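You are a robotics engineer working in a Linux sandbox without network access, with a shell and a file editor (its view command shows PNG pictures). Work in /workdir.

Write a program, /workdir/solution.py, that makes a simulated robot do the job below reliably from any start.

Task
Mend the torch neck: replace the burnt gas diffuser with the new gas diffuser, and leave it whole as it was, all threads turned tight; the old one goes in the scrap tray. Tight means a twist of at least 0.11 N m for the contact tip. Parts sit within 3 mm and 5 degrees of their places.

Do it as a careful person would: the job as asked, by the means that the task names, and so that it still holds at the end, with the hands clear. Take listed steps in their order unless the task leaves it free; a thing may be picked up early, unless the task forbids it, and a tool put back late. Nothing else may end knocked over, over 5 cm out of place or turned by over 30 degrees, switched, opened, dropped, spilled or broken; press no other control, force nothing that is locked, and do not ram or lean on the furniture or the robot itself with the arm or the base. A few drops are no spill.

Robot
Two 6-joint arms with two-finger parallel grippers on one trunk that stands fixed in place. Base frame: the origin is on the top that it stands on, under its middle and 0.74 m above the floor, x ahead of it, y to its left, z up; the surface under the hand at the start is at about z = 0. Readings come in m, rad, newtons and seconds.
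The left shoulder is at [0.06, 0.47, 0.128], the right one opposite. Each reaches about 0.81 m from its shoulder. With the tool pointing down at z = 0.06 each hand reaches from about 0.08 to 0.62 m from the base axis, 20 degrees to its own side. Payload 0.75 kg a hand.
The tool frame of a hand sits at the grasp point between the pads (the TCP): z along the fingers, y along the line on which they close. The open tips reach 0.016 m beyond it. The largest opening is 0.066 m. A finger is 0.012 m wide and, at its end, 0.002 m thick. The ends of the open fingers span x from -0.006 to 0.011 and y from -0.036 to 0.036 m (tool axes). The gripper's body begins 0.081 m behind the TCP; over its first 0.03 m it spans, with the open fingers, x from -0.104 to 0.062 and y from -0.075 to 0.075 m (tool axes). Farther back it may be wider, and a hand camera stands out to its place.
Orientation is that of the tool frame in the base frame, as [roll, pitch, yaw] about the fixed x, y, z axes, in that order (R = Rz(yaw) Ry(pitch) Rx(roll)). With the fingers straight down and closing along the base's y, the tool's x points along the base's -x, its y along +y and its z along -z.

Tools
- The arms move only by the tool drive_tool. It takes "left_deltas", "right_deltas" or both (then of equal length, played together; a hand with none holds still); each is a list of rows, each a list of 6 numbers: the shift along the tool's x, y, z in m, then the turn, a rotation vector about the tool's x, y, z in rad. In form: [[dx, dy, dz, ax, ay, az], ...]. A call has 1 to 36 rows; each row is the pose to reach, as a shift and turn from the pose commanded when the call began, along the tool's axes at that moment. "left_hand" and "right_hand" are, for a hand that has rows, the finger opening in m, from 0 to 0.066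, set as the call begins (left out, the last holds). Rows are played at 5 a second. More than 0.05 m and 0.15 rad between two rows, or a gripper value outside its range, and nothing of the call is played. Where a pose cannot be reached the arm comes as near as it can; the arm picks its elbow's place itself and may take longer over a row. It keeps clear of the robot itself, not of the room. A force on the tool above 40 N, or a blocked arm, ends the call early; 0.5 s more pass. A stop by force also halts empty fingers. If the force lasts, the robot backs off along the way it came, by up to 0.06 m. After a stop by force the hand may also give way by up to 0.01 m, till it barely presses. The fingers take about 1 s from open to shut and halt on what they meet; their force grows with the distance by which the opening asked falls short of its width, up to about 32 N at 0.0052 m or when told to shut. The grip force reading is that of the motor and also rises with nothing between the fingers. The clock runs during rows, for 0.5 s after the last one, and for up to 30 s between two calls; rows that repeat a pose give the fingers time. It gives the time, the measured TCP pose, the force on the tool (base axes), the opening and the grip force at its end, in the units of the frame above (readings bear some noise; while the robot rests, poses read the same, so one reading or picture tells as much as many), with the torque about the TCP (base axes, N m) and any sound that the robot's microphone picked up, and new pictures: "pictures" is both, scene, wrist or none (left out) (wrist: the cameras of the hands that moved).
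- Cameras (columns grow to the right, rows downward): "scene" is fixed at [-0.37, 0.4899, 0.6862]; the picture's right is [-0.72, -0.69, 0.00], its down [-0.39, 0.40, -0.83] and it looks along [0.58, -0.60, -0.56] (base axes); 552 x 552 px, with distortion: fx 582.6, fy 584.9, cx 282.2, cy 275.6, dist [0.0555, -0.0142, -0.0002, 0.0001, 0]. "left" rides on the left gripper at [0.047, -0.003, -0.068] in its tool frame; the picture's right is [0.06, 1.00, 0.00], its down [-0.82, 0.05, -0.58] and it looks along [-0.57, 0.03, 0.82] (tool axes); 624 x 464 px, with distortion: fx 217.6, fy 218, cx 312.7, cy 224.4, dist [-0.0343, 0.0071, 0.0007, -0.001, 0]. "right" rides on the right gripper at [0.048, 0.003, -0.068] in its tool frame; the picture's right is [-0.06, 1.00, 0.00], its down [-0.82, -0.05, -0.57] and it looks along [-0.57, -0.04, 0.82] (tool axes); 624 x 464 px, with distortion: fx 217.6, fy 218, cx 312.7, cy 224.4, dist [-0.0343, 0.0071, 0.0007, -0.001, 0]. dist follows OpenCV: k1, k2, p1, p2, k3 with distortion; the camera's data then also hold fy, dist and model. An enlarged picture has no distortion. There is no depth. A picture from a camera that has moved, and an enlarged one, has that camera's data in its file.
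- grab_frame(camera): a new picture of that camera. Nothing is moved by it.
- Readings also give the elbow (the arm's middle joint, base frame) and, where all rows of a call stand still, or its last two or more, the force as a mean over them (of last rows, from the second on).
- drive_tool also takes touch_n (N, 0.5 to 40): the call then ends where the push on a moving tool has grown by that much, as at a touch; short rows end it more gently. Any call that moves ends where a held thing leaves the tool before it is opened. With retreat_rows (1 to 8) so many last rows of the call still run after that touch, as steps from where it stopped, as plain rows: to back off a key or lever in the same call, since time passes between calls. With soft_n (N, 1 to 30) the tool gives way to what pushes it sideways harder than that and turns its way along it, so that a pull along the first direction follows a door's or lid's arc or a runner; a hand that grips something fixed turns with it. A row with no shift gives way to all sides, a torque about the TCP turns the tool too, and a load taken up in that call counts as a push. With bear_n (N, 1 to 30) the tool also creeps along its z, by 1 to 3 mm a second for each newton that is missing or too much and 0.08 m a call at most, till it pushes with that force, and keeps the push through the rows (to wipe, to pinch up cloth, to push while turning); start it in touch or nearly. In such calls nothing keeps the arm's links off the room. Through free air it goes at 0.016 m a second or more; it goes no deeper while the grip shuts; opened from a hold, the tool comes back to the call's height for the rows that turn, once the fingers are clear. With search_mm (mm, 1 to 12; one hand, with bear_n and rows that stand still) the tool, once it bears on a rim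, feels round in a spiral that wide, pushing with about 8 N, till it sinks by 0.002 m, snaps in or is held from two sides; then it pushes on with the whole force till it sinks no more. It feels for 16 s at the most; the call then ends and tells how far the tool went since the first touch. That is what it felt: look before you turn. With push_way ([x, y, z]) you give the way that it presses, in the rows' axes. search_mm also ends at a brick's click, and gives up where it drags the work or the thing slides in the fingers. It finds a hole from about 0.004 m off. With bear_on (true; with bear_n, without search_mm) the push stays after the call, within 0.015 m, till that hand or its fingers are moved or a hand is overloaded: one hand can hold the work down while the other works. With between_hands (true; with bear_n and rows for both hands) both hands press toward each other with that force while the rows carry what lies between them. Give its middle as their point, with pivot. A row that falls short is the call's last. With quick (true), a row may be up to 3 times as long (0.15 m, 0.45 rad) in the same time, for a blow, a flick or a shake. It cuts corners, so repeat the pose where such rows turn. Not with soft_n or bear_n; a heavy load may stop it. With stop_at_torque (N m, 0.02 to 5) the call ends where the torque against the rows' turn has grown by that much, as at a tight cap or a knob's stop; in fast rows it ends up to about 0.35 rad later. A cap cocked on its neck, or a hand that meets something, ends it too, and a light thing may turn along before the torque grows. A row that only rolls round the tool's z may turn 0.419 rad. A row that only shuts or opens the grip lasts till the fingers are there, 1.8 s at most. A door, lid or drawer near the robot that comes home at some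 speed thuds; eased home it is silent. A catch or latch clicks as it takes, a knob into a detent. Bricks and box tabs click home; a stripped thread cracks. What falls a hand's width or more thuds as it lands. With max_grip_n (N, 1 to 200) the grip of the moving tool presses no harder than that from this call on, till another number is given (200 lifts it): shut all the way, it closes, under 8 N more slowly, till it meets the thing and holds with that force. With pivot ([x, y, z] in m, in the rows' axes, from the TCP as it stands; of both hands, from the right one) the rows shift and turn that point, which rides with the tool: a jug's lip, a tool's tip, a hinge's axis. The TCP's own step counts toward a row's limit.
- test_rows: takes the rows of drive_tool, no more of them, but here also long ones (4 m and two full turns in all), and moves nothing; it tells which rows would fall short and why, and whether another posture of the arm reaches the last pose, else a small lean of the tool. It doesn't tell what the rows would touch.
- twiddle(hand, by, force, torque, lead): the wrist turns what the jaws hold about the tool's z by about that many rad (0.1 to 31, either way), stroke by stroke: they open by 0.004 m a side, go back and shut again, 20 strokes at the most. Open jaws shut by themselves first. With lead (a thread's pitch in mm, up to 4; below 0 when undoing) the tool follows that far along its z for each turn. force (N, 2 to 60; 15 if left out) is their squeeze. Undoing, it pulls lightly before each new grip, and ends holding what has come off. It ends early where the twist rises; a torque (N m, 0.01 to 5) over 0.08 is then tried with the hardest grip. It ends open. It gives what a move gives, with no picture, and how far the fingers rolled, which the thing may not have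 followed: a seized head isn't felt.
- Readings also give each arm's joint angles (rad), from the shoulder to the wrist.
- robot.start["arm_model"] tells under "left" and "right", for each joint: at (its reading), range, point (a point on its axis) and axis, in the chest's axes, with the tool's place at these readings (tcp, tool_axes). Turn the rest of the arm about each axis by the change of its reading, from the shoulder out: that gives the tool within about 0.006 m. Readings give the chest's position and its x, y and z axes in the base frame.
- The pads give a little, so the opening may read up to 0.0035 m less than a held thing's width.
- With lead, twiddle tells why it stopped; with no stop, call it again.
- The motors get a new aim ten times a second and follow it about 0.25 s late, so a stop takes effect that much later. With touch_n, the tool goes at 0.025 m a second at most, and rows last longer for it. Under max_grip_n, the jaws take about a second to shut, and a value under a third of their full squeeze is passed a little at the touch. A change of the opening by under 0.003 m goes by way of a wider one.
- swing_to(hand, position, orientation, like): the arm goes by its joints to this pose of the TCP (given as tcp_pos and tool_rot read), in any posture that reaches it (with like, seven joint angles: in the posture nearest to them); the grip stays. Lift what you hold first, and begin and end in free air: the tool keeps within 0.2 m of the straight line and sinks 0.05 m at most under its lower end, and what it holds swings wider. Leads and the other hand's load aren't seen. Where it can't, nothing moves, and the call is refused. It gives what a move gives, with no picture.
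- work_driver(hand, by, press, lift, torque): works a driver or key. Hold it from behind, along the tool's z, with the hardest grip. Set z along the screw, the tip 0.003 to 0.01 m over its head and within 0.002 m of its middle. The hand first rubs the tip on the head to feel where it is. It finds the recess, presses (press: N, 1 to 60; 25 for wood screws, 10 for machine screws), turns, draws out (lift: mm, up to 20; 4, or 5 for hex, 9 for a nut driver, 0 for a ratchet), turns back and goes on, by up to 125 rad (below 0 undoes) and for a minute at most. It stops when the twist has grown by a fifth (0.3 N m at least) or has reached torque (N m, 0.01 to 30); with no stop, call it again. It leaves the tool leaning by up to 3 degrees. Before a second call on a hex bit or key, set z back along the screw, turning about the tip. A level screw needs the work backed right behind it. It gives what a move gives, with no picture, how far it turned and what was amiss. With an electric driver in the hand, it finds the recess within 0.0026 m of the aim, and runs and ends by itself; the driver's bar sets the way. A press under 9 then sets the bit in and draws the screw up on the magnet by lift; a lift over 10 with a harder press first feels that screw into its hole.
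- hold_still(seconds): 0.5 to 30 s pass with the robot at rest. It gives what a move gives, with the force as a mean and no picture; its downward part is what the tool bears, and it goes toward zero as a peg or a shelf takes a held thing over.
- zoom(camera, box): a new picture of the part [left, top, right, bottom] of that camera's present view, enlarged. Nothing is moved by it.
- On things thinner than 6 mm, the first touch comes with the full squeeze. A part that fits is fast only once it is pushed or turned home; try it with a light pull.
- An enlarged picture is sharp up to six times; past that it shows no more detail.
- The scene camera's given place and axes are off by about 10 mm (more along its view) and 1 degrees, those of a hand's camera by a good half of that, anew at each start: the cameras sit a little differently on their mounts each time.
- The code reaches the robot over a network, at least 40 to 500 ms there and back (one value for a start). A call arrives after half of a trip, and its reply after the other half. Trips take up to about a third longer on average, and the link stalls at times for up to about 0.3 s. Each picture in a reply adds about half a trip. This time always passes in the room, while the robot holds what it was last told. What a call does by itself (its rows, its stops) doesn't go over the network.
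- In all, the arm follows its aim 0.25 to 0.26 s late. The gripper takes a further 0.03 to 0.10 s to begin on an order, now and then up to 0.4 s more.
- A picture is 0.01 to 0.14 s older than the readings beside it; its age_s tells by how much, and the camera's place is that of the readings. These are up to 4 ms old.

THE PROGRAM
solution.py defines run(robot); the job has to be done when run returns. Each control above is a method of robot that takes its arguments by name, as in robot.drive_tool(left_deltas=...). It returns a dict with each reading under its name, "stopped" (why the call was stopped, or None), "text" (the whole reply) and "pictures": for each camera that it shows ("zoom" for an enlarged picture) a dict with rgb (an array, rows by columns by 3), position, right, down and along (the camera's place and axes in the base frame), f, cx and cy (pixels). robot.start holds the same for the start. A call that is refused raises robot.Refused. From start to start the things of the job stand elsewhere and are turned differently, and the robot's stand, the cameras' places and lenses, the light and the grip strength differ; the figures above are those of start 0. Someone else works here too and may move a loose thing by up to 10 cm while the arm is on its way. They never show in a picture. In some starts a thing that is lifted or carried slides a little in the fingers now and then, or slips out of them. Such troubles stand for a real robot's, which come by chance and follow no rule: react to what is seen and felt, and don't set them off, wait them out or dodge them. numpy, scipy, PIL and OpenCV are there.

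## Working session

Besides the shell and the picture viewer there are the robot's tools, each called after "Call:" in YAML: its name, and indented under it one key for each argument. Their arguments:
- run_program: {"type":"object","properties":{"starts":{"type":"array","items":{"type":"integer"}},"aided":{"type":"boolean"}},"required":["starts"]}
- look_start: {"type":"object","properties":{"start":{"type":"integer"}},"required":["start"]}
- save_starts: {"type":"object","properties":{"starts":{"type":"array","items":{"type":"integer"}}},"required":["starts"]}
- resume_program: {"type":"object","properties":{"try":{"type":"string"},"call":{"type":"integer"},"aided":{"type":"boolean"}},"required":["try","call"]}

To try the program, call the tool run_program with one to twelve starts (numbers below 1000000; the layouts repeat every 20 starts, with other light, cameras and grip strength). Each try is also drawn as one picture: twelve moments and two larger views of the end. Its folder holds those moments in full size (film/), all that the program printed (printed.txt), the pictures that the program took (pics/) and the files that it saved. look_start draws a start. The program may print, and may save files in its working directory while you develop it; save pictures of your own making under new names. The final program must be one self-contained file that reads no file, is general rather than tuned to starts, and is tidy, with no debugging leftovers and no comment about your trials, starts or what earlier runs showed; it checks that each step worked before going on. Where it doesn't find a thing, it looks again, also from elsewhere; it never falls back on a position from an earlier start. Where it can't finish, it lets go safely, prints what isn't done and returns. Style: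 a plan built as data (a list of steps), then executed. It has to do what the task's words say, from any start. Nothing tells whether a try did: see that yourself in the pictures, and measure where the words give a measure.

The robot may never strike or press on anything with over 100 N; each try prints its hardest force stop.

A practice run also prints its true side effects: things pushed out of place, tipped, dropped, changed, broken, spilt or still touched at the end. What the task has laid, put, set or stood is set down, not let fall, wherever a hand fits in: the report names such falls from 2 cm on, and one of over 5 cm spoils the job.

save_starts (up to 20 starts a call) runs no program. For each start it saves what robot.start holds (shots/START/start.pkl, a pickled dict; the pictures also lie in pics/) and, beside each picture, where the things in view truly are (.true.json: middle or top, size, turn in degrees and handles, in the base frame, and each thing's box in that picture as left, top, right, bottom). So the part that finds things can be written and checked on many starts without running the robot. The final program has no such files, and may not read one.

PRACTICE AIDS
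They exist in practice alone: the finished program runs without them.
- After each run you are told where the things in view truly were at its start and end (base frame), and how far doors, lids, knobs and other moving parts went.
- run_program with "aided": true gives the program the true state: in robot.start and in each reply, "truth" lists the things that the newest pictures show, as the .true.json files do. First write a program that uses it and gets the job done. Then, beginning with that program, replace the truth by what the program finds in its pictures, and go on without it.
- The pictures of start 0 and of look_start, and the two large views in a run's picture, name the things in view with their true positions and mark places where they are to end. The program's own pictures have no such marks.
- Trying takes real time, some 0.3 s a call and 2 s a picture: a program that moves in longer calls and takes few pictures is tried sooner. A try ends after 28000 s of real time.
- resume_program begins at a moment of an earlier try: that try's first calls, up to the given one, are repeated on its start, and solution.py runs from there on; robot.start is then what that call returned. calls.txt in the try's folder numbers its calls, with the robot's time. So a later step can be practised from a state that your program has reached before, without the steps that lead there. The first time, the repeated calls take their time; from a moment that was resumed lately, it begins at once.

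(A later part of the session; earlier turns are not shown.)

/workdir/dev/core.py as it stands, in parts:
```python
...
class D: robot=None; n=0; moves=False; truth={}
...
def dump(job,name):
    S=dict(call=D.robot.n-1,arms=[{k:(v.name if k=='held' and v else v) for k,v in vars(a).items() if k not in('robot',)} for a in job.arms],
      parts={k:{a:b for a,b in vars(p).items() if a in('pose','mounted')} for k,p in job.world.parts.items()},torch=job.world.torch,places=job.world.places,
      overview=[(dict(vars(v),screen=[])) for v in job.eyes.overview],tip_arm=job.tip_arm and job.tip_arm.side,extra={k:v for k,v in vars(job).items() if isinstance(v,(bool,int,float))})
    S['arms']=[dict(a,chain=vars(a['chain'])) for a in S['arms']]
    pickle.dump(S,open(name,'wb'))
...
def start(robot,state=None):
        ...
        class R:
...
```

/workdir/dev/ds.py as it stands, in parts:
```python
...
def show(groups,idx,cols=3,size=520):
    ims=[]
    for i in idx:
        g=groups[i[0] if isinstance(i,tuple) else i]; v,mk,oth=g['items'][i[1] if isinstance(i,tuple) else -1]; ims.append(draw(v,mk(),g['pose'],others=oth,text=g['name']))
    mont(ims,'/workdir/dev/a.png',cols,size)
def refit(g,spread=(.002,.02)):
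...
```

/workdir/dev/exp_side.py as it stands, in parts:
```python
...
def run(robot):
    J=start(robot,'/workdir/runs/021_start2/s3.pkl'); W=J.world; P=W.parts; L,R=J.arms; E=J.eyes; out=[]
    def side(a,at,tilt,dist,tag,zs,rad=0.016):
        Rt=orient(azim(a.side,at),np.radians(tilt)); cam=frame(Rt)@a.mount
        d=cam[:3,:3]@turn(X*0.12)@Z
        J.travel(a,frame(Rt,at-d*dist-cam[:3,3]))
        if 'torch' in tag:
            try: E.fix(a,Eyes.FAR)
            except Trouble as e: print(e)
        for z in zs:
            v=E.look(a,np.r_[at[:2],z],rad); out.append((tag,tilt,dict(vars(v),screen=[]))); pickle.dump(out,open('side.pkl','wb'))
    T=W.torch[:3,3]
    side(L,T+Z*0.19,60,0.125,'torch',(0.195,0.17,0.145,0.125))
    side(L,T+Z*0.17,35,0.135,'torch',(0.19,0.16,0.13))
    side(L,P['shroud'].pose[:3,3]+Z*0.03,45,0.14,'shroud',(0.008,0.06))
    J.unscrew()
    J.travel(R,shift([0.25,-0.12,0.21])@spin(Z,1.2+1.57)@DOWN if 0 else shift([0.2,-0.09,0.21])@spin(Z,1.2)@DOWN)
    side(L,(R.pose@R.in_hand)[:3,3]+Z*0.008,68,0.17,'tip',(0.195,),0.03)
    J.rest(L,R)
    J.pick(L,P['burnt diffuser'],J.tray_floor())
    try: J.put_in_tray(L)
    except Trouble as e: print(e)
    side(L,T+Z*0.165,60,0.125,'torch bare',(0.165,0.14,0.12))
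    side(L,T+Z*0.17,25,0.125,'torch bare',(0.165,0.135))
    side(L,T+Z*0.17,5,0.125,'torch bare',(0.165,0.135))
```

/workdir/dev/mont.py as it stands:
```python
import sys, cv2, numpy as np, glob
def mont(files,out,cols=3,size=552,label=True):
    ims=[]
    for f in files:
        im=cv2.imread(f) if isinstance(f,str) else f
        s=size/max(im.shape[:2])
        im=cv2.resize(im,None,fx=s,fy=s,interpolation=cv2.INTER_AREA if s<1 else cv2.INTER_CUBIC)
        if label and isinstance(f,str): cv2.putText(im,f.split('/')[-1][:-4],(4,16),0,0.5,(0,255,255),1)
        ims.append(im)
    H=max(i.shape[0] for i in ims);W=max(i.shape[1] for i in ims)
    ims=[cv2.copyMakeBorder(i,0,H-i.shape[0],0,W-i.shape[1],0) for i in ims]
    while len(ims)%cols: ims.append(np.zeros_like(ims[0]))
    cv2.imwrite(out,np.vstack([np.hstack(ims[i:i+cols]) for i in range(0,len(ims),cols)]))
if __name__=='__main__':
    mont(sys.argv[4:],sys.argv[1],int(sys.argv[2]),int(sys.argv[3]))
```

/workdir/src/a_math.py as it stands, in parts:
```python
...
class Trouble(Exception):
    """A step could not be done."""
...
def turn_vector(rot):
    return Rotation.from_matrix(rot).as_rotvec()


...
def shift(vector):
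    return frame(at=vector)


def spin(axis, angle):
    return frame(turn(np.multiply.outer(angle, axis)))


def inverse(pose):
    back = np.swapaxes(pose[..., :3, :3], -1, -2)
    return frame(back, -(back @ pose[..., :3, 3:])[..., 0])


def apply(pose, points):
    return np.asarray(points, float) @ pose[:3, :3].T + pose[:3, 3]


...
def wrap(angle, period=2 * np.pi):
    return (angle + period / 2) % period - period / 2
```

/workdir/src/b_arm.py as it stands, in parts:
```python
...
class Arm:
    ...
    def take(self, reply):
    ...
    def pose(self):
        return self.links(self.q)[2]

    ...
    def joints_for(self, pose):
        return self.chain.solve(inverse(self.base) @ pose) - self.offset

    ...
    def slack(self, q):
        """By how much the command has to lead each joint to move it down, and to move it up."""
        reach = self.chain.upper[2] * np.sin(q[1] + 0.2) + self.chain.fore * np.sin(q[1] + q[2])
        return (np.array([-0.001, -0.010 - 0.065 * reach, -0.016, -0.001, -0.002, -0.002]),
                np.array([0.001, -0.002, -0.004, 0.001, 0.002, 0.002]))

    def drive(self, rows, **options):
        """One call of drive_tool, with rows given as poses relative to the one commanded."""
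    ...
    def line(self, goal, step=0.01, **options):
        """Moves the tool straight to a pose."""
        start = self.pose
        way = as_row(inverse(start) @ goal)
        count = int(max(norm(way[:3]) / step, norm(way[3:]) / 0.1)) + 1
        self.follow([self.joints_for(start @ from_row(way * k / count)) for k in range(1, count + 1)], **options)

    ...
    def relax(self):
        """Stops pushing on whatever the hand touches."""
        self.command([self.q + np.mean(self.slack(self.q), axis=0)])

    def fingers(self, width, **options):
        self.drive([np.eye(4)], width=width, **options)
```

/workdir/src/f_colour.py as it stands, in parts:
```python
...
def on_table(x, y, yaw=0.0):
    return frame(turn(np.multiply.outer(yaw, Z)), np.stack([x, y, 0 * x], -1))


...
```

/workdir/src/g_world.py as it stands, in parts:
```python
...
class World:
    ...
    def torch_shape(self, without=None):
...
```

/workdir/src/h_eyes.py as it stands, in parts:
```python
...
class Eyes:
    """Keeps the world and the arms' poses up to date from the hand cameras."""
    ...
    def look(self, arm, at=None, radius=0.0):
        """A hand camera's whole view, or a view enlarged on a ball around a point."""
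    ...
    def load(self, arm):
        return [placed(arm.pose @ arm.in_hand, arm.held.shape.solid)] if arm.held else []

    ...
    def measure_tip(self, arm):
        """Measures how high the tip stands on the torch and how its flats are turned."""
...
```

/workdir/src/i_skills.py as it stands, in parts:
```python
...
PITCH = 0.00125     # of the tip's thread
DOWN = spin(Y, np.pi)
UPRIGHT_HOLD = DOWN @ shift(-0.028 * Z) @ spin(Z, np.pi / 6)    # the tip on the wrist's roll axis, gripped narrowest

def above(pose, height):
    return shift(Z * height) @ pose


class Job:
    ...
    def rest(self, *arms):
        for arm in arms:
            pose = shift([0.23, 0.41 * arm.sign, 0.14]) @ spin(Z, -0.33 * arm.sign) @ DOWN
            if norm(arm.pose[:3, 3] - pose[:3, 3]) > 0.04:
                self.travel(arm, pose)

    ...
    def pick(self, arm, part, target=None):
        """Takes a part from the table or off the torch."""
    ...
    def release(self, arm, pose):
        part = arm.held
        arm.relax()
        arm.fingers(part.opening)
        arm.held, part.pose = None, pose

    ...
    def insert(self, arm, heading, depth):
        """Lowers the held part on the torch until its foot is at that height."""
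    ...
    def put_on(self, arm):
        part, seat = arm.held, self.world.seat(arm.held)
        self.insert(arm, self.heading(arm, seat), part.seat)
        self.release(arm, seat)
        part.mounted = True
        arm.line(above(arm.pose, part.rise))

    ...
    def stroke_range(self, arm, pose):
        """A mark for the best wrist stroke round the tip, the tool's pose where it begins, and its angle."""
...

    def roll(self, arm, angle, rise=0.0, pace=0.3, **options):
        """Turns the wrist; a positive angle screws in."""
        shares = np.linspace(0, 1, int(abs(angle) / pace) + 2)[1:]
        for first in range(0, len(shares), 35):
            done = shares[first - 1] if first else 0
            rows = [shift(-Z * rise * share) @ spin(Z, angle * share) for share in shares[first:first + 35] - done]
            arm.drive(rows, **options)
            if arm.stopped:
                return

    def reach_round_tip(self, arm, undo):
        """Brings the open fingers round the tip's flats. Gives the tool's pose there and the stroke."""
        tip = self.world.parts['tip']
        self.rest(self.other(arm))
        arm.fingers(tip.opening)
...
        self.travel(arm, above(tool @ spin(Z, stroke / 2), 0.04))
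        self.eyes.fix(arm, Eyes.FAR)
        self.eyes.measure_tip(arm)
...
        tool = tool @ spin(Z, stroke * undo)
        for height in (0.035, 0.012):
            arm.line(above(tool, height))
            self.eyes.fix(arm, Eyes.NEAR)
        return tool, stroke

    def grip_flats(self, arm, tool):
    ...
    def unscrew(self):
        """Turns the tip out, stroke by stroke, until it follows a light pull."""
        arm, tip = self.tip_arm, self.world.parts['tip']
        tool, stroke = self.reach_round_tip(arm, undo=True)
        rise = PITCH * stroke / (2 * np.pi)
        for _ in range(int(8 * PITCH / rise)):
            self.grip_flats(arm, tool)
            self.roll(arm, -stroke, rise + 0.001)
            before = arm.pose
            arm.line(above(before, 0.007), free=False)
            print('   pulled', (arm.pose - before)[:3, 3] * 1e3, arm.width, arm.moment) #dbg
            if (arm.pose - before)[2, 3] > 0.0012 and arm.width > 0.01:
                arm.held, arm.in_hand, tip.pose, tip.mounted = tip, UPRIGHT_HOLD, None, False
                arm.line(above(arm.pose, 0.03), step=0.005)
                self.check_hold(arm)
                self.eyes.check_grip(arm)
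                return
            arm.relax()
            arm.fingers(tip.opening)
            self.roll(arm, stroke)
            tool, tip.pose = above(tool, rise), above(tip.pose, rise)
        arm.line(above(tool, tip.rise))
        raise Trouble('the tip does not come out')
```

```bash
cd /workdir; python -c "import pickle; print(pickle.load(open('runs/033_start2/s10.pkl','rb'))['call'])"
cat > solution.py <<'E'
import sys; sys.path.insert(0,'/workdir/dev')
from core import *
def run(robot):
    J=start(robot,'/workdir/runs/033_start2/s10.pkl'); W=J.world; P=W.parts; L,R=J.arms; E=J.eyes
    arm=R; tip=P['tip']
    foot=lambda:(inverse(W.torch)@arm.pose@UPRIGHT_HOLD)[:3,3]*1e3
    def yaw():
        view=E.look(arm,apply(tip.pose,Z*0.02),0.028); g=W.torch@shift(Z*0.166)@spin(Z,turn_vector((inverse(W.torch)@arm.pose@UPRIGHT_HOLD)[:3,:3])[2])
        f=Fit([view],tip.shape,g,g,[0.002,0.002,0.001,0.01,0.01,0.25],[W.torch_shape(tip).at(W.torch).solid])
        return turn_vector((inverse(arm.pose@UPRIGHT_HOLD)@f.pose)[:3,:3])[2], f.support, (inverse(arm.pose)@f.pose)[:2,3]*1e3
    def rep(t,n=5,see=False):
        M=[];Q=[]
        for k in range(n):
            r=D.robot.hold_still(seconds=0.5); arm.take(r); M.append(arm.moment[2]); Q.append(arm.q[5])
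        y=yaw() if see else (0,0,0)
        print(t,'foot',foot()[:2].round(1),'roll %.3f lag %.4f Mz %.3f+-%.3f'%(np.mean(Q),arm.aim[5]-np.mean(Q),np.mean(M),np.std(M)),'w',arm.width,'tip %.3f slip %.3f'%(np.mean(Q)-y[0],y[0]) if see else '',y[2] if see else '')
    J.roll(arm,np.pi+0.9,-0.0008); arm.relax(); arm.fingers(tip.opening)
    tip.pose=W.torch@shift(Z*0.166)@spin(Z,turn_vector((inverse(W.torch)@arm.pose@UPRIGHT_HOLD)[:3,:3])[2])
    E.fix(arm,Eyes.NEAR); E.measure_tip(arm); tip.pose[2,3]=0.166
    J.grip_flats(arm,tip.pose@inverse(UPRIGHT_HOLD)); rep('gripped',see=True); dump(J,'s11.pkl')
    for k in range(16):
        arm.drive([spin(Z,0.05)]); rep('in',see=k%2)
        if arm.width>0.0133: break
    arm.fingers(tip.opening); E.fix(arm,Eyes.NEAR); tip.pose=W.torch@shift(Z*0.166)@spin(Z,turn_vector((inverse(W.torch)@arm.pose@UPRIGHT_HOLD)[:3,:3])[2]); E.measure_tip(arm); tip.pose[2,3]=0.166
    J.grip_flats(arm,tip.pose@inverse(UPRIGHT_HOLD)); rep('gripped',see=True)
    for k in range(16):
        arm.drive([spin(Z,-0.04)]); rep('out',see=k%2)
E
```

```text
254
```

Call:
resume_program:
  try: "033_start2"
  call: 254

```text
start 2: the program ran to its end; ended at 753 s after 210 calls; force stops 0; side effects: tn tip is still touched; picture: runs/034_start2/film.png
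truly, at the start (base frame, m): gas diffuser middle [0.118, -0.215, 0.012], turned 131.0 degrees; contact tip middle [0.29, -0.01, 0.187], turned -90.0 degrees; gas shroud middle [0.29, -0.01, 0.171], turned -90.0 degrees; scrap tray top [0.254, 0.243, 0.004], turned -106.0 degrees; scrap tray middle [0.254, 0.243, 0.015], turned -106.0 degrees; tip block middle [0.357, -0.241, 0.01], turned -83.0 degrees; clipboard middle [0.57, -0.45, 0.009], turned -86.0 degrees
truly, at the end (base frame, m): gas diffuser middle [0.29, -0.011, 0.162], turned 144.0 degrees; contact tip middle [0.29, -0.01, 0.187], turned 169.0 degrees; gas shroud middle [0.205, -0.18, 0.039], turned -103.0 degrees; burnt gas diffuser middle [0.253, 0.245, 0.016], turned -46.0 degrees; scrap tray top [0.255, 0.242, 0.004], turned -106.0 degrees; scrap tray middle [0.255, 0.242, 0.015], turned -106.0 degrees; leaflet middle [0.544, -0.068, 0.133], turned -88.0 degrees; tip block middle [0.357, -0.241, 0.01], turned -83.0 degrees

in foot [-0.1  0.7] roll 1.641 lag 0.0121 Mz 0.060+-0.028 w 0.013  
in foot [-0.1  0.7] roll 1.691 lag 0.0116 Mz 0.054+-0.012 w 0.013 tip 1.686 slip 0.005 [-0.195 -0.201]
in foot [-0.2  0.8] roll 1.739 lag 0.0144 Mz 0.062+-0.015 w 0.013  
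in foot [-0.2  0.8] roll 1.793 lag 0.0100 Mz 0.070+-0.023 w 0.013 tip 1.781 slip 0.012 [-0.334 -0.243]
in foot [-0.1  0.8] roll 1.837 lag 0.0155 Mz 0.092+-0.012 w 0.013  
in foot [0.1 0.9] roll 1.888 lag 0.0145 Mz 0.098+-0.019 w 0.013 tip 1.840 slip 0.049 [-0.166 -0.64 ]
in foot [0.1 1. ] roll 1.937 lag 0.0156 Mz 0.112+-0.026 w 0.013  
in foot [0.1 1.1] roll 1.990 lag 0.0134 Mz 0.126+-0.015 w 0.0132 tip 1.909 slip 0.080 [-0.312 -0.407]
in foot [-0.   1.3] roll 2.038 lag 0.0148 Mz 0.112+-0.032 w 0.0132  
in foot [-0.2  1.3] roll 2.088 lag 0.0151 Mz 0.128+-0.029 w 0.0134 tip 1.943 slip 0.145 [-0.435 -0.449]
  [348] fix r sup 0.56/273 x 0.8 0.3 0.1 -0.2 -0.1 0.1
  [349] tip r sup 0.82/116 x 0.1 -0.1 -0.1 -0.0 -0.0 8.7
gripped foot [-0.1  0.1] roll 1.944 lag -0.0005 Mz 0.024+-0.010 w 0.0128 tip 1.942 slip 0.002 [-0.375 -0.295]
out foot [-0.2  0.2] roll 1.907 lag -0.0038 Mz -0.098+-0.017 w 0.0128  
out foot [-0.4  0.3] roll 1.870 lag -0.0063 Mz -0.076+-0.036 w 0.013 tip 1.920 slip -0.051 [-0.858 -0.595]
out foot [-0.6  0.4] roll 1.830 lag -0.0068 Mz -0.080+-0.021 w 0.013  
out foot [-0.7  0.6] roll 1.792 lag -0.0090 Mz -0.090+-0.014 w 0.013 tip 1.879 slip -0.086 [-1.257 -0.526]
out foot [-0.8  0.4] roll 1.749 lag -0.0057 Mz -0.082+-0.017 w 0.013  
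out foot [-0.9  0.4] roll 1.710 lag -0.0067 Mz -0.082+-0.007 w 0.013 tip 1.789 slip -0.079 [-1.183 -0.484]
out foot [-1.   0.3] roll 1.672 lag -0.0083 Mz -0.068+-0.024 w 0.013  
out foot [-1.   0.1] roll 1.626 lag -0.0025 Mz -0.068+-0.018 w 0.013 tip 1.701 slip -0.075 [-1.463 -0.446]
out foot [-1.   0.1] roll 1.588 lag -0.0046 Mz -0.062+-0.007 w 0.013  
out foot [-1.  -0.1] roll 1.549 lag -0.0059 Mz -0.046+-0.024 w 0.013 tip 1.614 slip -0.065 [-1.189 -0.211]
out foot [-1.1 -0.1] roll 1.508 lag -0.0052 Mz -0.070+-0.018 w 0.013  
out foot [-1.2 -0.4] roll 1.467 lag -0.0040 Mz -0.084+-0.010 w 0.013 tip 1.527 slip -0.060 [-1.456  0.102]
out foot [-1.3 -0.5] roll 1.429 lag -0.0057 Mz -0.050+-0.009 w 0.013  
out foot [-1.3 -0.5] roll 1.389 lag -0.0054 Mz -0.054+-0.016 w 0.013 tip 1.441 slip -0.052 [-1.452 -0.136]
out foot [-1.3 -0.6] roll 1.350 lag -0.0063 Mz -0.082+-0.015 w 0.013  
out foot [-1.4 -0.7] roll 1.307 lag -0.0033 Mz -0.050+-0.006 w 0.013 tip 1.357 slip -0.050 [-1.47   0.097]
```

```bash
cd /workdir; cat runs/034_start2/printed.txt | cut -c1-170 | head -24
```

```text
  [258] fix r sup 0.69/289 x -0.0 -1.8 -2.0 -0.6 0.6 0.1
  [259] tip r sup 0.80/115 x 0.1 -0.0 0.1 -0.0 0.0 0.7
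gripped foot [-0.1  0.4] roll 1.505 lag -0.0019 Mz 0.014+-0.017 w 0.0128 tip 1.501 slip 0.004 [-0.154  0.085]
in foot [-0.2  0.6] roll 1.540 lag 0.0128 Mz 0.046+-0.010 w 0.0128  
in foot [-0.2  0.6] roll 1.592 lag 0.0107 Mz 0.048+-0.020 w 0.013 tip 1.589 slip 0.003 [-0.305 -0.321]
in foot [-0.1  0.7] roll 1.641 lag 0.0121 Mz 0.060+-0.028 w 0.013  
in foot [-0.1  0.7] roll 1.691 lag 0.0116 Mz 0.054+-0.012 w 0.013 tip 1.686 slip 0.005 [-0.195 -0.201]
in foot [-0.2  0.8] roll 1.739 lag 0.0144 Mz 0.062+-0.015 w 0.013  
in foot [-0.2  0.8] roll 1.793 lag 0.0100 Mz 0.070+-0.023 w 0.013 tip 1.781 slip 0.012 [-0.334 -0.243]
in foot [-0.1  0.8] roll 1.837 lag 0.0155 Mz 0.092+-0.012 w 0.013  
in foot [0.1 0.9] roll 1.888 lag 0.0145 Mz 0.098+-0.019 w 0.013 tip 1.840 slip 0.049 [-0.166 -0.64 ]
in foot [0.1 1. ] roll 1.937 lag 0.0156 Mz 0.112+-0.026 w 0.013  
in foot [0.1 1.1] roll 1.990 lag 0.0134 Mz 0.126+-0.015 w 0.0132 tip 1.909 slip 0.080 [-0.312 -0.407]
in foot [-0.   1.3] roll 2.038 lag 0.0148 Mz 0.112+-0.032 w 0.0132  
in foot [-0.2  1.3] roll 2.088 lag 0.0151 Mz 0.128+-0.029 w 0.0134 tip 1.943 slip 0.145 [-0.435 -0.449]
  [348] fix r sup 0.56/273 x 0.8 0.3 0.1 -0.2 -0.1 0.1
  [349] tip r sup 0.82/116 x 0.1 -0.1 -0.1 -0.0 -0.0 8.7
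gripped foot [-0.1  0.1] roll 1.944 lag -0.0005 Mz 0.024+-0.010 w 0.0128 tip 1.942 slip 0.002 [-0.375 -0.295]
out foot [-0.2  0.2] roll 1.907 lag -0.0038 Mz -0.098+-0.017 w 0.0128  
out foot [-0.4  0.3] roll 1.870 lag -0.0063 Mz -0.076+-0.036 w 0.013 tip 1.920 slip -0.051 [-0.858 -0.595]
out foot [-0.6  0.4] roll 1.830 lag -0.0068 Mz -0.080+-0.021 w 0.013  
out foot [-0.7  0.6] roll 1.792 lag -0.0090 Mz -0.090+-0.014 w 0.013 tip 1.879 slip -0.086 [-1.257 -0.526]
out foot [-0.8  0.4] roll 1.749 lag -0.0057 Mz -0.082+-0.017 w 0.013  
out foot [-0.9  0.4] roll 1.710 lag -0.0067 Mz -0.082+-0.007 w 0.013 tip 1.789 slip -0.079 [-1.183 -0.484]
```

```bash
cd /workdir; python -c "import pickle; print(pickle.load(open('runs/034_start2/s11.pkl','rb'))['call'])"
cat > dev/tqlib.py <<'E'
from core import *
class TQ:
    def __init__(s,J,arm):
        s.J=J; s.W=J.world; s.E=J.eyes; s.arm=arm; s.tip=s.W.parts['tip']
    def hand_yaw(s): return turn_vector((inverse(s.W.torch)@s.arm.pose@UPRIGHT_HOLD)[:3,:3])[2]
    def see(s,yaw=None):
        W,arm,tip=s.W,s.arm,s.tip; g=W.torch@shift(Z*0.166)@spin(Z,s.hand_yaw() if yaw is None else yaw)
        view=s.E.look(arm,apply(g,Z*0.02),0.028)
        f=Fit([view],tip.shape,g,g,[0.002,0.002,0.001,0.01,0.01,0.25],[W.torch_shape(tip).at(W.torch).solid])
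        y=turn_vector((inverse(W.torch)@f.pose)[:3,:3])[2]; tip.pose=W.torch@shift(Z*0.166)@spin(Z,y)
        return y,wrap(y-s.hand_yaw(),np.pi/3),(inverse(arm.pose)@f.pose)[:3,3]*1e3
    def rep(s,t,n=3,see=True):
        arm=s.arm; M=[arm.moment[2]]
        for k in range(n): arm.take(D.robot.hold_still(seconds=0.5)); M.append(arm.moment[2])
        y=s.see() if see else None
        print(t,'hand %.1f'%np.degrees(s.hand_yaw()),'Mz',M[0],'then %.3f'%np.mean(M[1:] or M),'w',arm.width,arm.squeeze,'tip %.1f (%.1f) slip %.1f'%(np.degrees(y[0]),np.degrees(y[0])%60,np.degrees(y[1])) if see else '',y[2].round(1) if see else '',arm.stopped or '')
E
cat > solution.py <<'E'
import sys; sys.path.insert(0,'/workdir/dev')
from core import *
from tqlib import TQ
def run(robot):
    J=start(robot,'/workdir/runs/034_start2/s11.pkl'); W=J.world; P=W.parts; L,R=J.arms; E=J.eyes
    arm=R; tip=P['tip']; T=TQ(J,R); T.rep('start')
    for tq in (0.12,0.2,0.4):
        r=D.robot.twiddle(hand='right',by=1.5,force=60,torque=tq,lead=1.25); arm.take(r); arm.aim=arm.q+np.mean(arm.slack(arm.q),axis=0)
        print(tq,[l for l in r['text'].split('\n') if not l.startswith(('left_','right_','chest'))]); T.rep('after',0)
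E
```

```text
268
```

Call:
resume_program:
  try: "034_start2"
  call: 268

```text
start 2: the program ran to its end; ended at 594 s after 10 calls; force stops 0; side effects: tn tip is still touched; picture: runs/035_start2/film.png
truly, at the start (base frame, m): gas diffuser middle [0.118, -0.215, 0.012], turned 131.0 degrees; contact tip middle [0.29, -0.01, 0.187], turned -90.0 degrees; gas shroud middle [0.29, -0.01, 0.171], turned -90.0 degrees; scrap tray top [0.254, 0.243, 0.004], turned -106.0 degrees; scrap tray middle [0.254, 0.243, 0.015], turned -106.0 degrees; tip block middle [0.357, -0.241, 0.01], turned -83.0 degrees; clipboard middle [0.57, -0.45, 0.009], turned -86.0 degrees
truly, at the end (base frame, m): gas diffuser middle [0.29, -0.011, 0.162], turned 143.0 degrees; contact tip middle [0.29, -0.01, 0.187], turned 139.0 degrees; gas shroud middle [0.205, -0.18, 0.039], turned -103.0 degrees; burnt gas diffuser middle [0.253, 0.245, 0.016], turned -46.0 degrees; scrap tray top [0.255, 0.242, 0.004], turned -106.0 degrees; scrap tray middle [0.255, 0.242, 0.015], turned -106.0 degrees; leaflet middle [0.544, -0.068, 0.133], turned -88.0 degrees; tip block middle [0.357, -0.241, 0.01], turned -83.0 degrees
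start hand 10.5 Mz 0.04 then -0.007 w 0.0128 20.3 tip 10.6 (10.6) slip 0.1 [-0.1 -0.5 27.8] 
0.12 ['t: 538.1', 'fingers rolled: 0.768', 'strokes: 2', 'stopped: the twist at the wrist rose to the torque asked for']
after hand -74.2 Mz 0.0 then 0.000 w 0.0221 0.1 tip -70.3 (49.7) slip 4.0 [-1.  -0.6 27.8] the twist at the wrist rose to the torque asked for
0.2 ['t: 566.0', 'fingers rolled: 0.052', 'strokes: 3', 'stopped: the arm has no room for the strokes']
after hand -78.9 Mz 0.01 then 0.010 w 0.0134 19.9 tip -70.6 (49.4) slip 8.3 [-1.  -0.7 27.7] the arm has no room for the strokes
0.4 ['t: 593.2', 'fingers rolled: 0.052', 'strokes: 3', 'stopped: the arm has no room for the strokes']
after hand -79.2 Mz 0.04 then 0.040 w 0.0134 20.0 tip -70.7 (49.3) slip 8.5 [-1.5 -0.3 27.2] the arm has no room for the strokes
```

```bash
cd /workdir; cat > solution.py <<'E'
import sys; sys.path.insert(0,'/workdir/dev')
from core import *
from tqlib import TQ
def run(robot):
    J=start(robot,'/workdir/runs/021_start2/s3.pkl'); W=J.world; P=W.parts; L,R=J.arms; E=J.eyes
    arm=R; tip=P['tip']; T=TQ(J,R)
    tool,stroke=J.reach_round_tip(arm,True); tool=tool@spin(Z,-np.pi/3)
    for sgn in (1,-1):
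        M=[]
        for k in range(8):
            arm.drive([spin(Z,0.04*sgn)]); m=[arm.moment[2]]
            for i in range(2): arm.take(D.robot.hold_still(seconds=0.5)); m.append(arm.moment[2])
            M.append(m)
        print('free',sgn,np.mean(M[1:],0))
    arm.line(above(tool,0.012)); E.fix(arm,Eyes.NEAR)
    J.grip_flats(arm,tool); T.rep('gripped'); dump(J,'s12.pkl')
    for k in range(16):
        arm.drive([spin(Z,-0.05)]); T.rep('out',4,k%2)
E
```

```text
(no output)
```

Call:
resume_program:
  try: "021_start2"
  call: 48

```text
start 2: the program ran to its end; ended at 320 s after 157 calls; force stops 0; side effects: tn tip is still touched; picture: runs/036_start2/film.png
truly, at the start (base frame, m): gas diffuser middle [0.118, -0.215, 0.012], turned 131.0 degrees; contact tip middle [0.29, -0.01, 0.187], turned -90.0 degrees; gas shroud middle [0.29, -0.01, 0.171], turned -90.0 degrees; scrap tray top [0.254, 0.243, 0.004], turned -106.0 degrees; scrap tray middle [0.254, 0.243, 0.015], turned -106.0 degrees; tip block middle [0.357, -0.241, 0.01], turned -83.0 degrees; clipboard middle [0.57, -0.45, 0.009], turned -86.0 degrees
truly, at the end (base frame, m): gas diffuser middle [0.118, -0.215, 0.012], turned 131.0 degrees; contact tip middle [0.29, -0.01, 0.187], turned -45.0 degrees; gas shroud middle [0.205, -0.18, 0.039], turned -103.0 degrees; burnt gas diffuser middle [0.29, -0.01, 0.162], turned -90.0 degrees; scrap tray top [0.254, 0.243, 0.004], turned -106.0 degrees; scrap tray middle [0.254, 0.243, 0.015], turned -106.0 degrees; leaflet middle [0.544, -0.068, 0.133], turned -88.0 degrees; tip block middle [0.357, -0.241, 0.01], turned -83.0 degrees
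  [55] fix r sup 0.71/682 x -1.4 2.5 -0.3 1.0 0.2 0.3
  [56] tip r sup 0.84/118 x -0.0 0.2 0.1 0.1 -0.0 -0.1
  [58] fix r sup 0.85/294 x 1.7 -0.7 0.2 -0.7 0.1 0.0
  [60] fix r sup 0.84/295 x -0.1 -0.2 -0.1 -0.0 0.0 -0.0
free 1 [0.043 0.031 0.039]
free -1 [-0.037 -0.03  -0.026]
  [110] fix r sup 0.80/318 x -0.4 -0.6 -0.1 0.0 0.4 -0.0
gripped hand 60.0 Mz 0.02 then 0.017 w 0.0128 19.9 tip 60.3 (0.3) slip 0.3 [-0.1 -0.4 28.3] 
out hand 62.3 Mz -0.1 then -0.043 w 0.0128 20.6   
out hand 65.3 Mz -0.15 then -0.057 w 0.0128 19.9 tip 65.3 (5.3) slip -0.0 [-0.1 -0.3 28.4] 
out hand 68.3 Mz -0.11 then -0.087 w 0.0128 20.4   
out hand 71.2 Mz -0.09 then -0.042 w 0.0128 19.7 tip 71.1 (11.1) slip -0.2 [-0.2 -0.3 28.5] 
out hand 74.1 Mz -0.04 then -0.065 w 0.0128 20.4   
out hand 76.7 Mz -0.07 then -0.062 w 0.0128 20.0 tip 76.7 (16.7) slip -0.1 [-0.2 -0.5 28.4] 
out hand 79.8 Mz -0.07 then -0.073 w 0.0128 19.9   
out hand 82.5 Mz -0.02 then -0.050 w 0.0128 19.8 tip 82.4 (22.4) slip -0.2 [-0.4 -0.5 28.5] 
out hand 85.4 Mz -0.06 then -0.062 w 0.0128 20.6   
out hand 88.4 Mz -0.04 then -0.040 w 0.0128 19.8 tip 88.3 (28.3) slip -0.1 [-0.5 -0.4 28.4] 
out hand 91.1 Mz -0.06 then -0.055 w 0.0128 19.7   
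out hand 94.0 Mz -0.04 then -0.040 w 0.0128 20.1 tip 93.8 (33.8) slip -0.2 [-0.4 -0.2 28.5] 
out hand 96.8 Mz -0.03 then -0.050 w 0.0128 20.1   
out hand 99.8 Mz -0.05 then -0.048 w 0.0128 19.7 tip 99.8 (39.8) slip 0.0 [-0.3 -0.4 28.7] 
out hand 102.4 Mz -0.09 then -0.062 w 0.0128 20.0   
out hand 105.3 Mz -0.02 then -0.058 w 0.0128 20.3 tip 105.4 (45.4) slip 0.0 [-0.6 -0.5 28.5]
```

```bash
cd /workdir; cat > solution.py <<'E'
import sys; sys.path.insert(0,'/workdir/dev')
from core import *
from tqlib import TQ
def run(robot):
    J=start(robot,'/workdir/runs/034_start2/s11.pkl'); W=J.world; P=W.parts; L,R=J.arms; E=J.eyes
    arm=R; tip=P['tip']; T=TQ(J,R); T.rep('start',0); y0=T.hand_yaw()
    def regrip(dx=0,dz=0):
        arm.relax(); arm.fingers(tip.opening); E.fix(arm,Eyes.NEAR); y=T.see(turn_vector((inverse(W.torch)@tip.pose)[:3,:3])[2])[0]
        J.grip_flats(arm,tip.pose@inverse(UPRIGHT_HOLD)@shift([-dx,0,dz])); return y
    for tq,pace in ((0.04,.025),(0.07,.025),(0.10,.025),(0.13,.025),(0.16,.025),(0.2,.025),(0.13,.07),(0.2,.07)):
        J.roll(arm,0.85,pace=pace,stop_at_torque=tq); T.rep(f'tq {tq} pace {pace}',2)
        y=regrip(); arm.drive([spin(Z,(y-y0)*k/6) for k in range(1,7)]); T.see(); regrip(); T.rep('back',0)
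E
```

```text
(no output)
```

Call:
resume_program:
  try: "034_start2"
  call: 268

```text
start 2: the program ran to its end; ended at 753 s after 168 calls; force stops 0; side effects: tn tip is still touched; picture: runs/037_start2/film.png
truly, at the start (base frame, m): gas diffuser middle [0.118, -0.215, 0.012], turned 131.0 degrees; contact tip middle [0.29, -0.01, 0.187], turned -90.0 degrees; gas shroud middle [0.29, -0.01, 0.171], turned -90.0 degrees; scrap tray top [0.254, 0.243, 0.004], turned -106.0 degrees; scrap tray middle [0.254, 0.243, 0.015], turned -106.0 degrees; tip block middle [0.357, -0.241, 0.01], turned -83.0 degrees; clipboard middle [0.57, -0.45, 0.009], turned -86.0 degrees
truly, at the end (base frame, m): gas diffuser middle [0.29, -0.011, 0.162], turned 140.0 degrees; contact tip middle [0.29, -0.01, 0.187], turned 157.0 degrees; gas shroud middle [0.205, -0.18, 0.039], turned -103.0 degrees; burnt gas diffuser middle [0.253, 0.245, 0.016], turned -46.0 degrees; scrap tray top [0.255, 0.242, 0.004], turned -106.0 degrees; scrap tray middle [0.255, 0.242, 0.015], turned -106.0 degrees; leaflet middle [0.544, -0.068, 0.133], turned -88.0 degrees; tip block middle [0.357, -0.241, 0.01], turned -83.0 degrees
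p 0.1 [-0.1 -0.3 27.8] 
tq 0.04 pace 0.025 hand 1.3 Mz -0.13 then -0.070 w 0.0128 20.2 tip 1.4 (1.4) slip 0.0 [-0.1 -0.3 27.6] 
  [276] fix r sup 0.71/292 x 0.0 0.4 0.2 -0.0 0.1 0.0
  [284] fix r sup 0.69/295 x 0.2 -0.4 -0.1 0.0 0.0 0.0
back hand 10.4 Mz 0.02 then 0.020 w 0.0128 19.7 tip 10.3 (10.3) slip -0.1 [-0.5 -0.5 27.1] 
tq 0.07 pace 0.025 hand -4.3 Mz -0.03 then -0.025 w 0.0128 20.6 tip -3.9 (56.1) slip 0.5 [-0.4 -0.7 27. ] 
  [299] fix r sup 0.70/288 x 0.1 0.4 0.0 -0.1 -0.0 0.0
  [308] fix r sup 0.70/294 x -0.3 -0.5 0.0 0.1 -0.0 -0.0
back hand 10.2 Mz -0.03 then -0.030 w 0.0128 19.6 tip 9.8 (9.8) slip -0.4 [ 1.2 -0.1 25.4] 
tq 0.1 pace 0.025 hand -7.3 Mz -0.06 then -0.045 w 0.0128 20.3 tip -7.2 (52.8) slip 0.1 [ 1.  -0.1 25.3] 
  [321] fix r sup 0.67/287 x 0.5 0.2 0.1 -0.1 -0.0 0.0
  [329] fix r sup 0.70/293 x -0.3 -0.0 -0.1 0.1 0.1 -0.0
back hand 10.2 Mz -0.03 then -0.030 w 0.0128 19.5 tip 9.8 (9.8) slip -0.4 [-0.9 -0.3 28.8] 
tq 0.13 pace 0.025 hand -9.4 Mz -0.07 then -0.075 w 0.0128 20.3 tip -8.0 (52.0) slip 1.4 [-0.6 -0.3 28.7] 
  [340] fix r sup 0.66/284 x 0.5 0.1 0.1 -0.1 -0.1 0.0
  [348] fix r sup 0.69/295 x -0.4 -0.5 0.0 0.1 0.1 -0.1
back hand 9.5 Mz -0.03 then -0.030 w 0.0128 20.3 tip 9.5 (9.5) slip -0.0 [-0.1 -0.5 28.9] 
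tq 0.16 pace 0.025 hand -14.1 Mz -0.04 then -0.030 w 0.013 20.3 tip -10.9 (49.1) slip 3.2 [-0.5 -0.5 28.9] 
  [362] fix r sup 0.70/279 x 0.4 0.3 0.0 -0.1 -0.0 0.1
  [370] fix r sup 0.69/293 x -0.1 -0.2 -0.1 0.1 0.1 -0.1
back hand 8.7 Mz -0.01 then -0.010 w 0.0128 20.0 tip 8.3 (8.3) slip -0.3 [-0.8 -0.4 26.7] 
tq 0.2 pace 0.025 hand -30.2 Mz -0.09 then -0.085 w 0.0139 20.4 tip -12.5 (47.5) slip 17.7 [-2.6 -0.5 26.9] 
  [382] fix r sup 0.67/276 x 0.3 -0.1 -0.1 -0.3 -0.1 0.1
  [390] fix r sup 0.68/292 x -0.5 -0.4 -0.0 0.2 0.2 -0.1
back hand 8.2 Mz -0.01 then -0.010 w 0.0128 19.9 tip 8.3 (8.3) slip 0.1 [ 0.4 -0.4 26.1] 
tq 0.13 pace 0.07 hand -10.5 Mz -0.14 then -0.065 w 0.0128 20.1 tip -9.4 (50.6) slip 1.2 [ 0.4 -0.3 26.2] 
  [403] fix r sup 0.65/283 x -0.0 0.3 0.7 -0.1 0.0 0.3
  [413] fix r sup 0.69/292 x -0.1 -0.0 -0.4 0.1 0.1 -0.1
back hand 9.2 Mz -0.01 then -0.010 w 0.0128 20.0 tip 9.0 (9.0) slip -0.2 [ 0.3 -0.3 27.5] 
tq 0.2 pace 0.07 hand -38.9 Mz 0.16 then 0.150 w 0.0145 19.6 tip -14.0 (46.0) slip 24.9 [-2.5 -0.4 28.1] 
  [424] fix r sup 0.44/278 x 0.2 0.4 0.5 -0.1 -0.1 0.5
  [432] fix r sup 0.69/296 x -0.1 -0.4 -0.3 0.0 0.2 -0.4
back hand 7.4 Mz 0.08 then 0.080 w 0.0128 20.5 tip 7.1 (7.1) slip -0.3 [ 1.2 -0.3 28.1]
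```

```bash
cd /workdir; grep -v 'fix r' runs/037_start2/printed.txt | cut -c1-230
```

```text
start hand 10.5 Mz 0.04 then 0.040 w 0.0128 19.9 tip 10.6 (10.6) slip 0.1 [-0.1 -0.3 27.8] 
tq 0.04 pace 0.025 hand 1.3 Mz -0.13 then -0.070 w 0.0128 20.2 tip 1.4 (1.4) slip 0.0 [-0.1 -0.3 27.6] 
back hand 10.4 Mz 0.02 then 0.020 w 0.0128 19.7 tip 10.3 (10.3) slip -0.1 [-0.5 -0.5 27.1] 
tq 0.07 pace 0.025 hand -4.3 Mz -0.03 then -0.025 w 0.0128 20.6 tip -3.9 (56.1) slip 0.5 [-0.4 -0.7 27. ] 
back hand 10.2 Mz -0.03 then -0.030 w 0.0128 19.6 tip 9.8 (9.8) slip -0.4 [ 1.2 -0.1 25.4] 
tq 0.1 pace 0.025 hand -7.3 Mz -0.06 then -0.045 w 0.0128 20.3 tip -7.2 (52.8) slip 0.1 [ 1.  -0.1 25.3] 
back hand 10.2 Mz -0.03 then -0.030 w 0.0128 19.5 tip 9.8 (9.8) slip -0.4 [-0.9 -0.3 28.8] 
tq 0.13 pace 0.025 hand -9.4 Mz -0.07 then -0.075 w 0.0128 20.3 tip -8.0 (52.0) slip 1.4 [-0.6 -0.3 28.7] 
back hand 9.5 Mz -0.03 then -0.030 w 0.0128 20.3 tip 9.5 (9.5) slip -0.0 [-0.1 -0.5 28.9] 
tq 0.16 pace 0.025 hand -14.1 Mz -0.04 then -0.030 w 0.013 20.3 tip -10.9 (49.1) slip 3.2 [-0.5 -0.5 28.9] 
back hand 8.7 Mz -0.01 then -0.010 w 0.0128 20.0 tip 8.3 (8.3) slip -0.3 [-0.8 -0.4 26.7] 
tq 0.2 pace 0.025 hand -30.2 Mz -0.09 then -0.085 w 0.0139 20.4 tip -12.5 (47.5) slip 17.7 [-2.6 -0.5 26.9] 
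back hand 8.2 Mz -0.01 then -0.010 w 0.0128 19.9 tip 8.3 (8.3) slip 0.1 [ 0.4 -0.4 26.1] 
tq 0.13 pace 0.07 hand -10.5 Mz -0.14 then -0.065 w 0.0128 20.1 tip -9.4 (50.6) slip 1.2 [ 0.4 -0.3 26.2] 
back hand 9.2 Mz -0.01 then -0.010 w 0.0128 20.0 tip 9.0 (9.0) slip -0.2 [ 0.3 -0.3 27.5] 
tq 0.2 pace 0.07 hand -38.9 Mz 0.16 then 0.150 w 0.0145 19.6 tip -14.0 (46.0) slip 24.9 [-2.5 -0.4 28.1] 
back hand 7.4 Mz 0.08 then 0.080 w 0.0128 20.5 tip 7.1 (7.1) slip -0.3 [ 1.2 -0.3 28.1] 
```

```bash
cd /workdir/dev; python - <<'E'
from lib import *
print({r['stopped'] for n,name,kw,r in load('/workdir/runs/037_start2') if 'stop_at_torque' in kw})
E
cd ..; python - <<'E'
p='src/i_skills.py'; s=open(p).read()
a=s.index("    def roll(self, arm"); b=s.index("    def reach_round_tip")
s=s[:a]+'''    def roll(self, arm, angle, rise=0.0, pace=0.3, **options):
        """Turns the wrist; a positive angle screws in."""
        shares = np.linspace(0, 1, min(int(abs(angle) / pace) + 2, 36))[1:]
        arm.drive([shift(-Z * rise * share) @ spin(Z, angle * share) for share in shares], **options)

    def turn_in(self, arm, angle, torque):
        """Screws in at an even pace; tells whether the twist has reached that torque."""
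        self.roll(arm, angle, -PITCH * angle / (2 * np.pi), 0.025, stop_at_torque=torque)
        print('   turn', angle, torque, arm.stopped, arm.width) #dbg
        return 'torque' in (arm.stopped or '')

    def follows_pull(self, arm):
        before = arm.pose
        arm.line(above(before, 0.007), free=False)
        print('   pulled', (arm.pose - before)[:3, 3] * 1e3, arm.width, arm.stopped) #dbg
        return (arm.pose - before)[2, 3] > 0.0012 and arm.width > 0.01

'''+s[b:]
s=s.replace('''            before = arm.pose
            arm.line(above(before, 0.007), free=False)
            print('   pulled', (arm.pose - before)[:3, 3] * 1e3, arm.width, arm.moment) #dbg
            if (arm.pose - before)[2, 3] > 0.0012 and arm.width > 0.01:
''','''            if self.follows_pull(arm):
''')
s+='''
    def start_thread(self, arm):
        """Sets the held tip in its hole and gives it the first stroke."""
        tip, seat = arm.held, self.world.seat(arm.held)
        _, tool, stroke = self.stroke_range(arm, seat)
        self.insert(arm, inverse(seat) @ tool @ UPRIGHT_HOLD, THREAD_START)
        self.turn_in(arm, stroke, SNUG)
        across = (arm.pose @ UPRIGHT_HOLD)[:3, 0]
        if self.follows_pull(arm):
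            arm.line(above(arm.pose, 0.02))
            raise Trouble('the thread has not caught')
        self.release(arm, above(on_table(*seat[:2, 3], np.arctan2(across[1], across[0])), THREAD_START - PITCH * stroke / (2 * np.pi)))
        tip.mounted = True

    def tighten(self):
        """Turns the tip in until it is snug, and then slowly with a new grip until it is tight."""
        arm, tip = self.tip_arm, self.world.parts['tip']
        tool, stroke = self.reach_round_tip(arm, undo=False)
        snug = False
        for _ in range(int(12 * np.pi / stroke) + 4):
            self.grip_flats(arm, tool)
            before = arm.q[5]
            reached = self.turn_in(arm, *((0.8, TIGHT) if snug else (stroke, SNUG)))
            turned = arm.q[5] - before
            arm.relax()
            arm.fingers(tip.opening)
            tip.pose = tip.pose @ shift(-Z * PITCH * turned / (2 * np.pi)) @ spin(Z, -turned)
            if reached or snug or arm.stopped:
                self.eyes.fix(arm, Eyes.NEAR)
                self.eyes.measure_tip(arm)
            print('   turned', turned, 'tip at', tip.pose[2, 3]) #dbg
            if reached and snug:
                break
            snug = reached
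            _, tool, stroke = self.stroke_range(arm, tip.pose)
            self.roll(arm, arm.joints_for(tool)[5] - arm.q[5])
        arm.line(above(arm.pose, 0.04))
        if not (reached and snug):
            raise Trouble('the tip does not come tight')
'''
s=s.replace("DOWN = spin(Y, np.pi)\n","THREAD_START = 0.1707    # height of the tip's foot when it stands on the thread\nSNUG, TIGHT = 0.08, 0.16    # N m\nDOWN = spin(Y, np.pi)\n")
open(p,'w').write(s)
E
cat > solution.py <<'E'
import sys; sys.path.insert(0,'/workdir/dev')
from core import *
def run(robot):
    J=start(robot,'/workdir/runs/030_start2/s8.pkl'); W=J.world; P=W.parts; L,R=J.arms; E=J.eyes
    R.in_hand=UPRIGHT_HOLD; J.tip_arm=R; D.moves=True
    J.start_thread(R); D.moves=False; J.tighten(); J.rest(R); dump(J,'s13.pkl')
    J.pick(L,P['shroud'],W.seat(P['shroud'])); dump(J,'s14.pkl'); D.moves=True
    J.put_on(L); J.rest(L)
E
```

```text
{'stopped in row 31 (right hand): the torque grew by the amount asked; the commanded pose is now the measured one', None, 'stopped in row 14 (right hand): the torque grew by the amount asked; the commanded pose is now the measured one', 'stopped in row 8 (right hand): the torque grew by the amount asked; the commanded pose is now the measured one', 'stopped in row 12 (right hand): the torque grew by the amount asked; the commanded pose is now the measured one', 'stopped in row 6 (right hand): the torque grew by the amount asked; the commanded pose is now the measured one', 'stopped in row 19 (right hand): the torque grew by the amount asked; the commanded pose is now the measured one', 'stopped in row 16 (right hand): the torque grew by the amount asked; the commanded pose is now the measured one'}
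```

Call:
resume_program:
  try: "030_start2"
  call: 192

```text
start 2: the program crashed; ended at 683 s after 140 calls; force stops 0; side effects: tn shroud is still touched; picture: runs/038_start2/film.png
truly, at the start (base frame, m): gas diffuser middle [0.118, -0.215, 0.012], turned 131.0 degrees; contact tip middle [0.29, -0.01, 0.187], turned -90.0 degrees; gas shroud middle [0.29, -0.01, 0.171], turned -90.0 degrees; scrap tray top [0.254, 0.243, 0.004], turned -106.0 degrees; scrap tray middle [0.254, 0.243, 0.015], turned -106.0 degrees; tip block middle [0.357, -0.241, 0.01], turned -83.0 degrees; clipboard middle [0.57, -0.45, 0.009], turned -86.0 degrees
truly, at the end (base frame, m): gas diffuser middle [0.29, -0.011, 0.162], turned 143.0 degrees; contact tip middle [0.29, -0.01, 0.187], turned 139.0 degrees; gas shroud middle [0.29, -0.01, 0.171], turned -135.0 degrees; burnt gas diffuser middle [0.253, 0.245, 0.016], turned -46.0 degrees; scrap tray top [0.255, 0.242, 0.004], turned -106.0 degrees; tip block middle [0.357, -0.241, 0.01], turned -83.0 degrees; leaflet middle [0.544, -0.068, 0.133], turned -88.0 degrees; scrap tray middle [0.255, 0.242, 0.015], turned -106.0 degrees; clipboard middle [0.57, -0.45, 0.009], turned -86.0 degrees
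3 x -0.5 -0.2 0.5 0.1 0.8 -0.0
  [318] fix l sup 0.93/28 x 0.0 1.4 0.0 -0.1 0.0 0.1
   foot [ -1.734  -0.756 149.703] [ 2.1 -3.2 10.2]
        lead [3. 0.] felt [9. 1.]
        lead [ 4. -1.] felt [ 6. -3.]
        lead [ 5. -3.] felt [ 5. -2.]
        lead [ 4. -2.] felt [ 4. -0.]
        lead [ 1. -4.] felt [-6. -6.]
        lead [-2. -0.] felt [-4. -5.]
     [324] l to [290.335  -3.511 192.836] miss [0.1 0.3 0. ] dq [ -5   0  12   7 -23 -10] err [ 3  1 -4 -7  9  4] 
        lead [-2. -4.] felt [-4. -5.]
        lead [-3. -4.] felt [ 1. -3.]
     [325] l to [290.335  -3.511 189.947] miss [ 0.3 -0.1 -0.2] dq [ -3   1  10   0 -17   4] err [  3   1   0 -12   1  11] 
        lead [-3. -4.] felt [ 1. -3.]
        lead [-2. -6.] felt [-5. -4.]
     [326] l to [290.335  -3.511 186.863] miss [-0.1 -0.1 -0.6] dq [ -3   2   7   5 -10  -3] err [ -4   0   2  18  -6 -24] 
        lead [-2. -4.] felt [-5. -4.]
        lead [-2. -5.] felt [-1. -3.]
     [327] l to [290.335  -3.511 183.063] miss [-0.1 -0.3 -0. ] dq [  4   4   7 -27  -5  34] err [ 0  0  1 -3 -3 10] 
        lead [-2. -4.] felt [-1. -3.]
        lead [ 1. -2.] felt [-1. -4.]
     [328] l to [290.335  -3.511 180.042] miss [-0.1  0.1  1.7] dq [ 0  3  5 -5 -5 -1] err [-1 -3 -2  6  2 -7] 
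        lead [2. 1.] felt [ 6. -1.]
     [329] l to [290.335  -3.511 176.695] miss [ 0.8 -0.1  3.6] dq [  1   6   9 -15 -12  17] err [ -1  -4  -5  13   2 -18] 
        lead [3. 4.] felt [19.  1.]
     [330] l to [290.335  -3.511 175.255] miss [ 0.9 -0.3  5. ] dq [  1   6   8 -17  -6  23] err [  1  -5  -8   5   6 -10] 
  [331] grip l sup 0.90/123 x -0.1 -0.2 0.6 0.0 1.6 -0.0
  [332] fix l sup 0.15/4 x -0.1 0.4 0.4 -0.0 -0.0 0.0
Traceback (most recent call last):
  File "solution.py", line 8, in run
    J.put_on(L); J.rest(L)
    ~~~~~~~~^^^
  File "/workdir/src/i_skills.py", line 219, in put_on
    self.insert(arm, self.heading(arm, seat), part.seat)
    ~~~~~~~~~~~^^^^^^^^^^^^^^^^^^^^^^^^^^^^^^^^^^^^^^^^^
  File "/workdir/src/i_skills.py", line 208, in insert
    eyes.fix(arm, Eyes.NEAR, 0.16)
    ~~~~~~~~^^^^^^^^^^^^^^^^^^^^^^
  File "/workdir/src/h_eyes.py", line 83, in fix
    raise Trouble(f'the {arm.side} camera does not show the torch clearly')
core.Trouble: the left camera does not show the torch clearly
```

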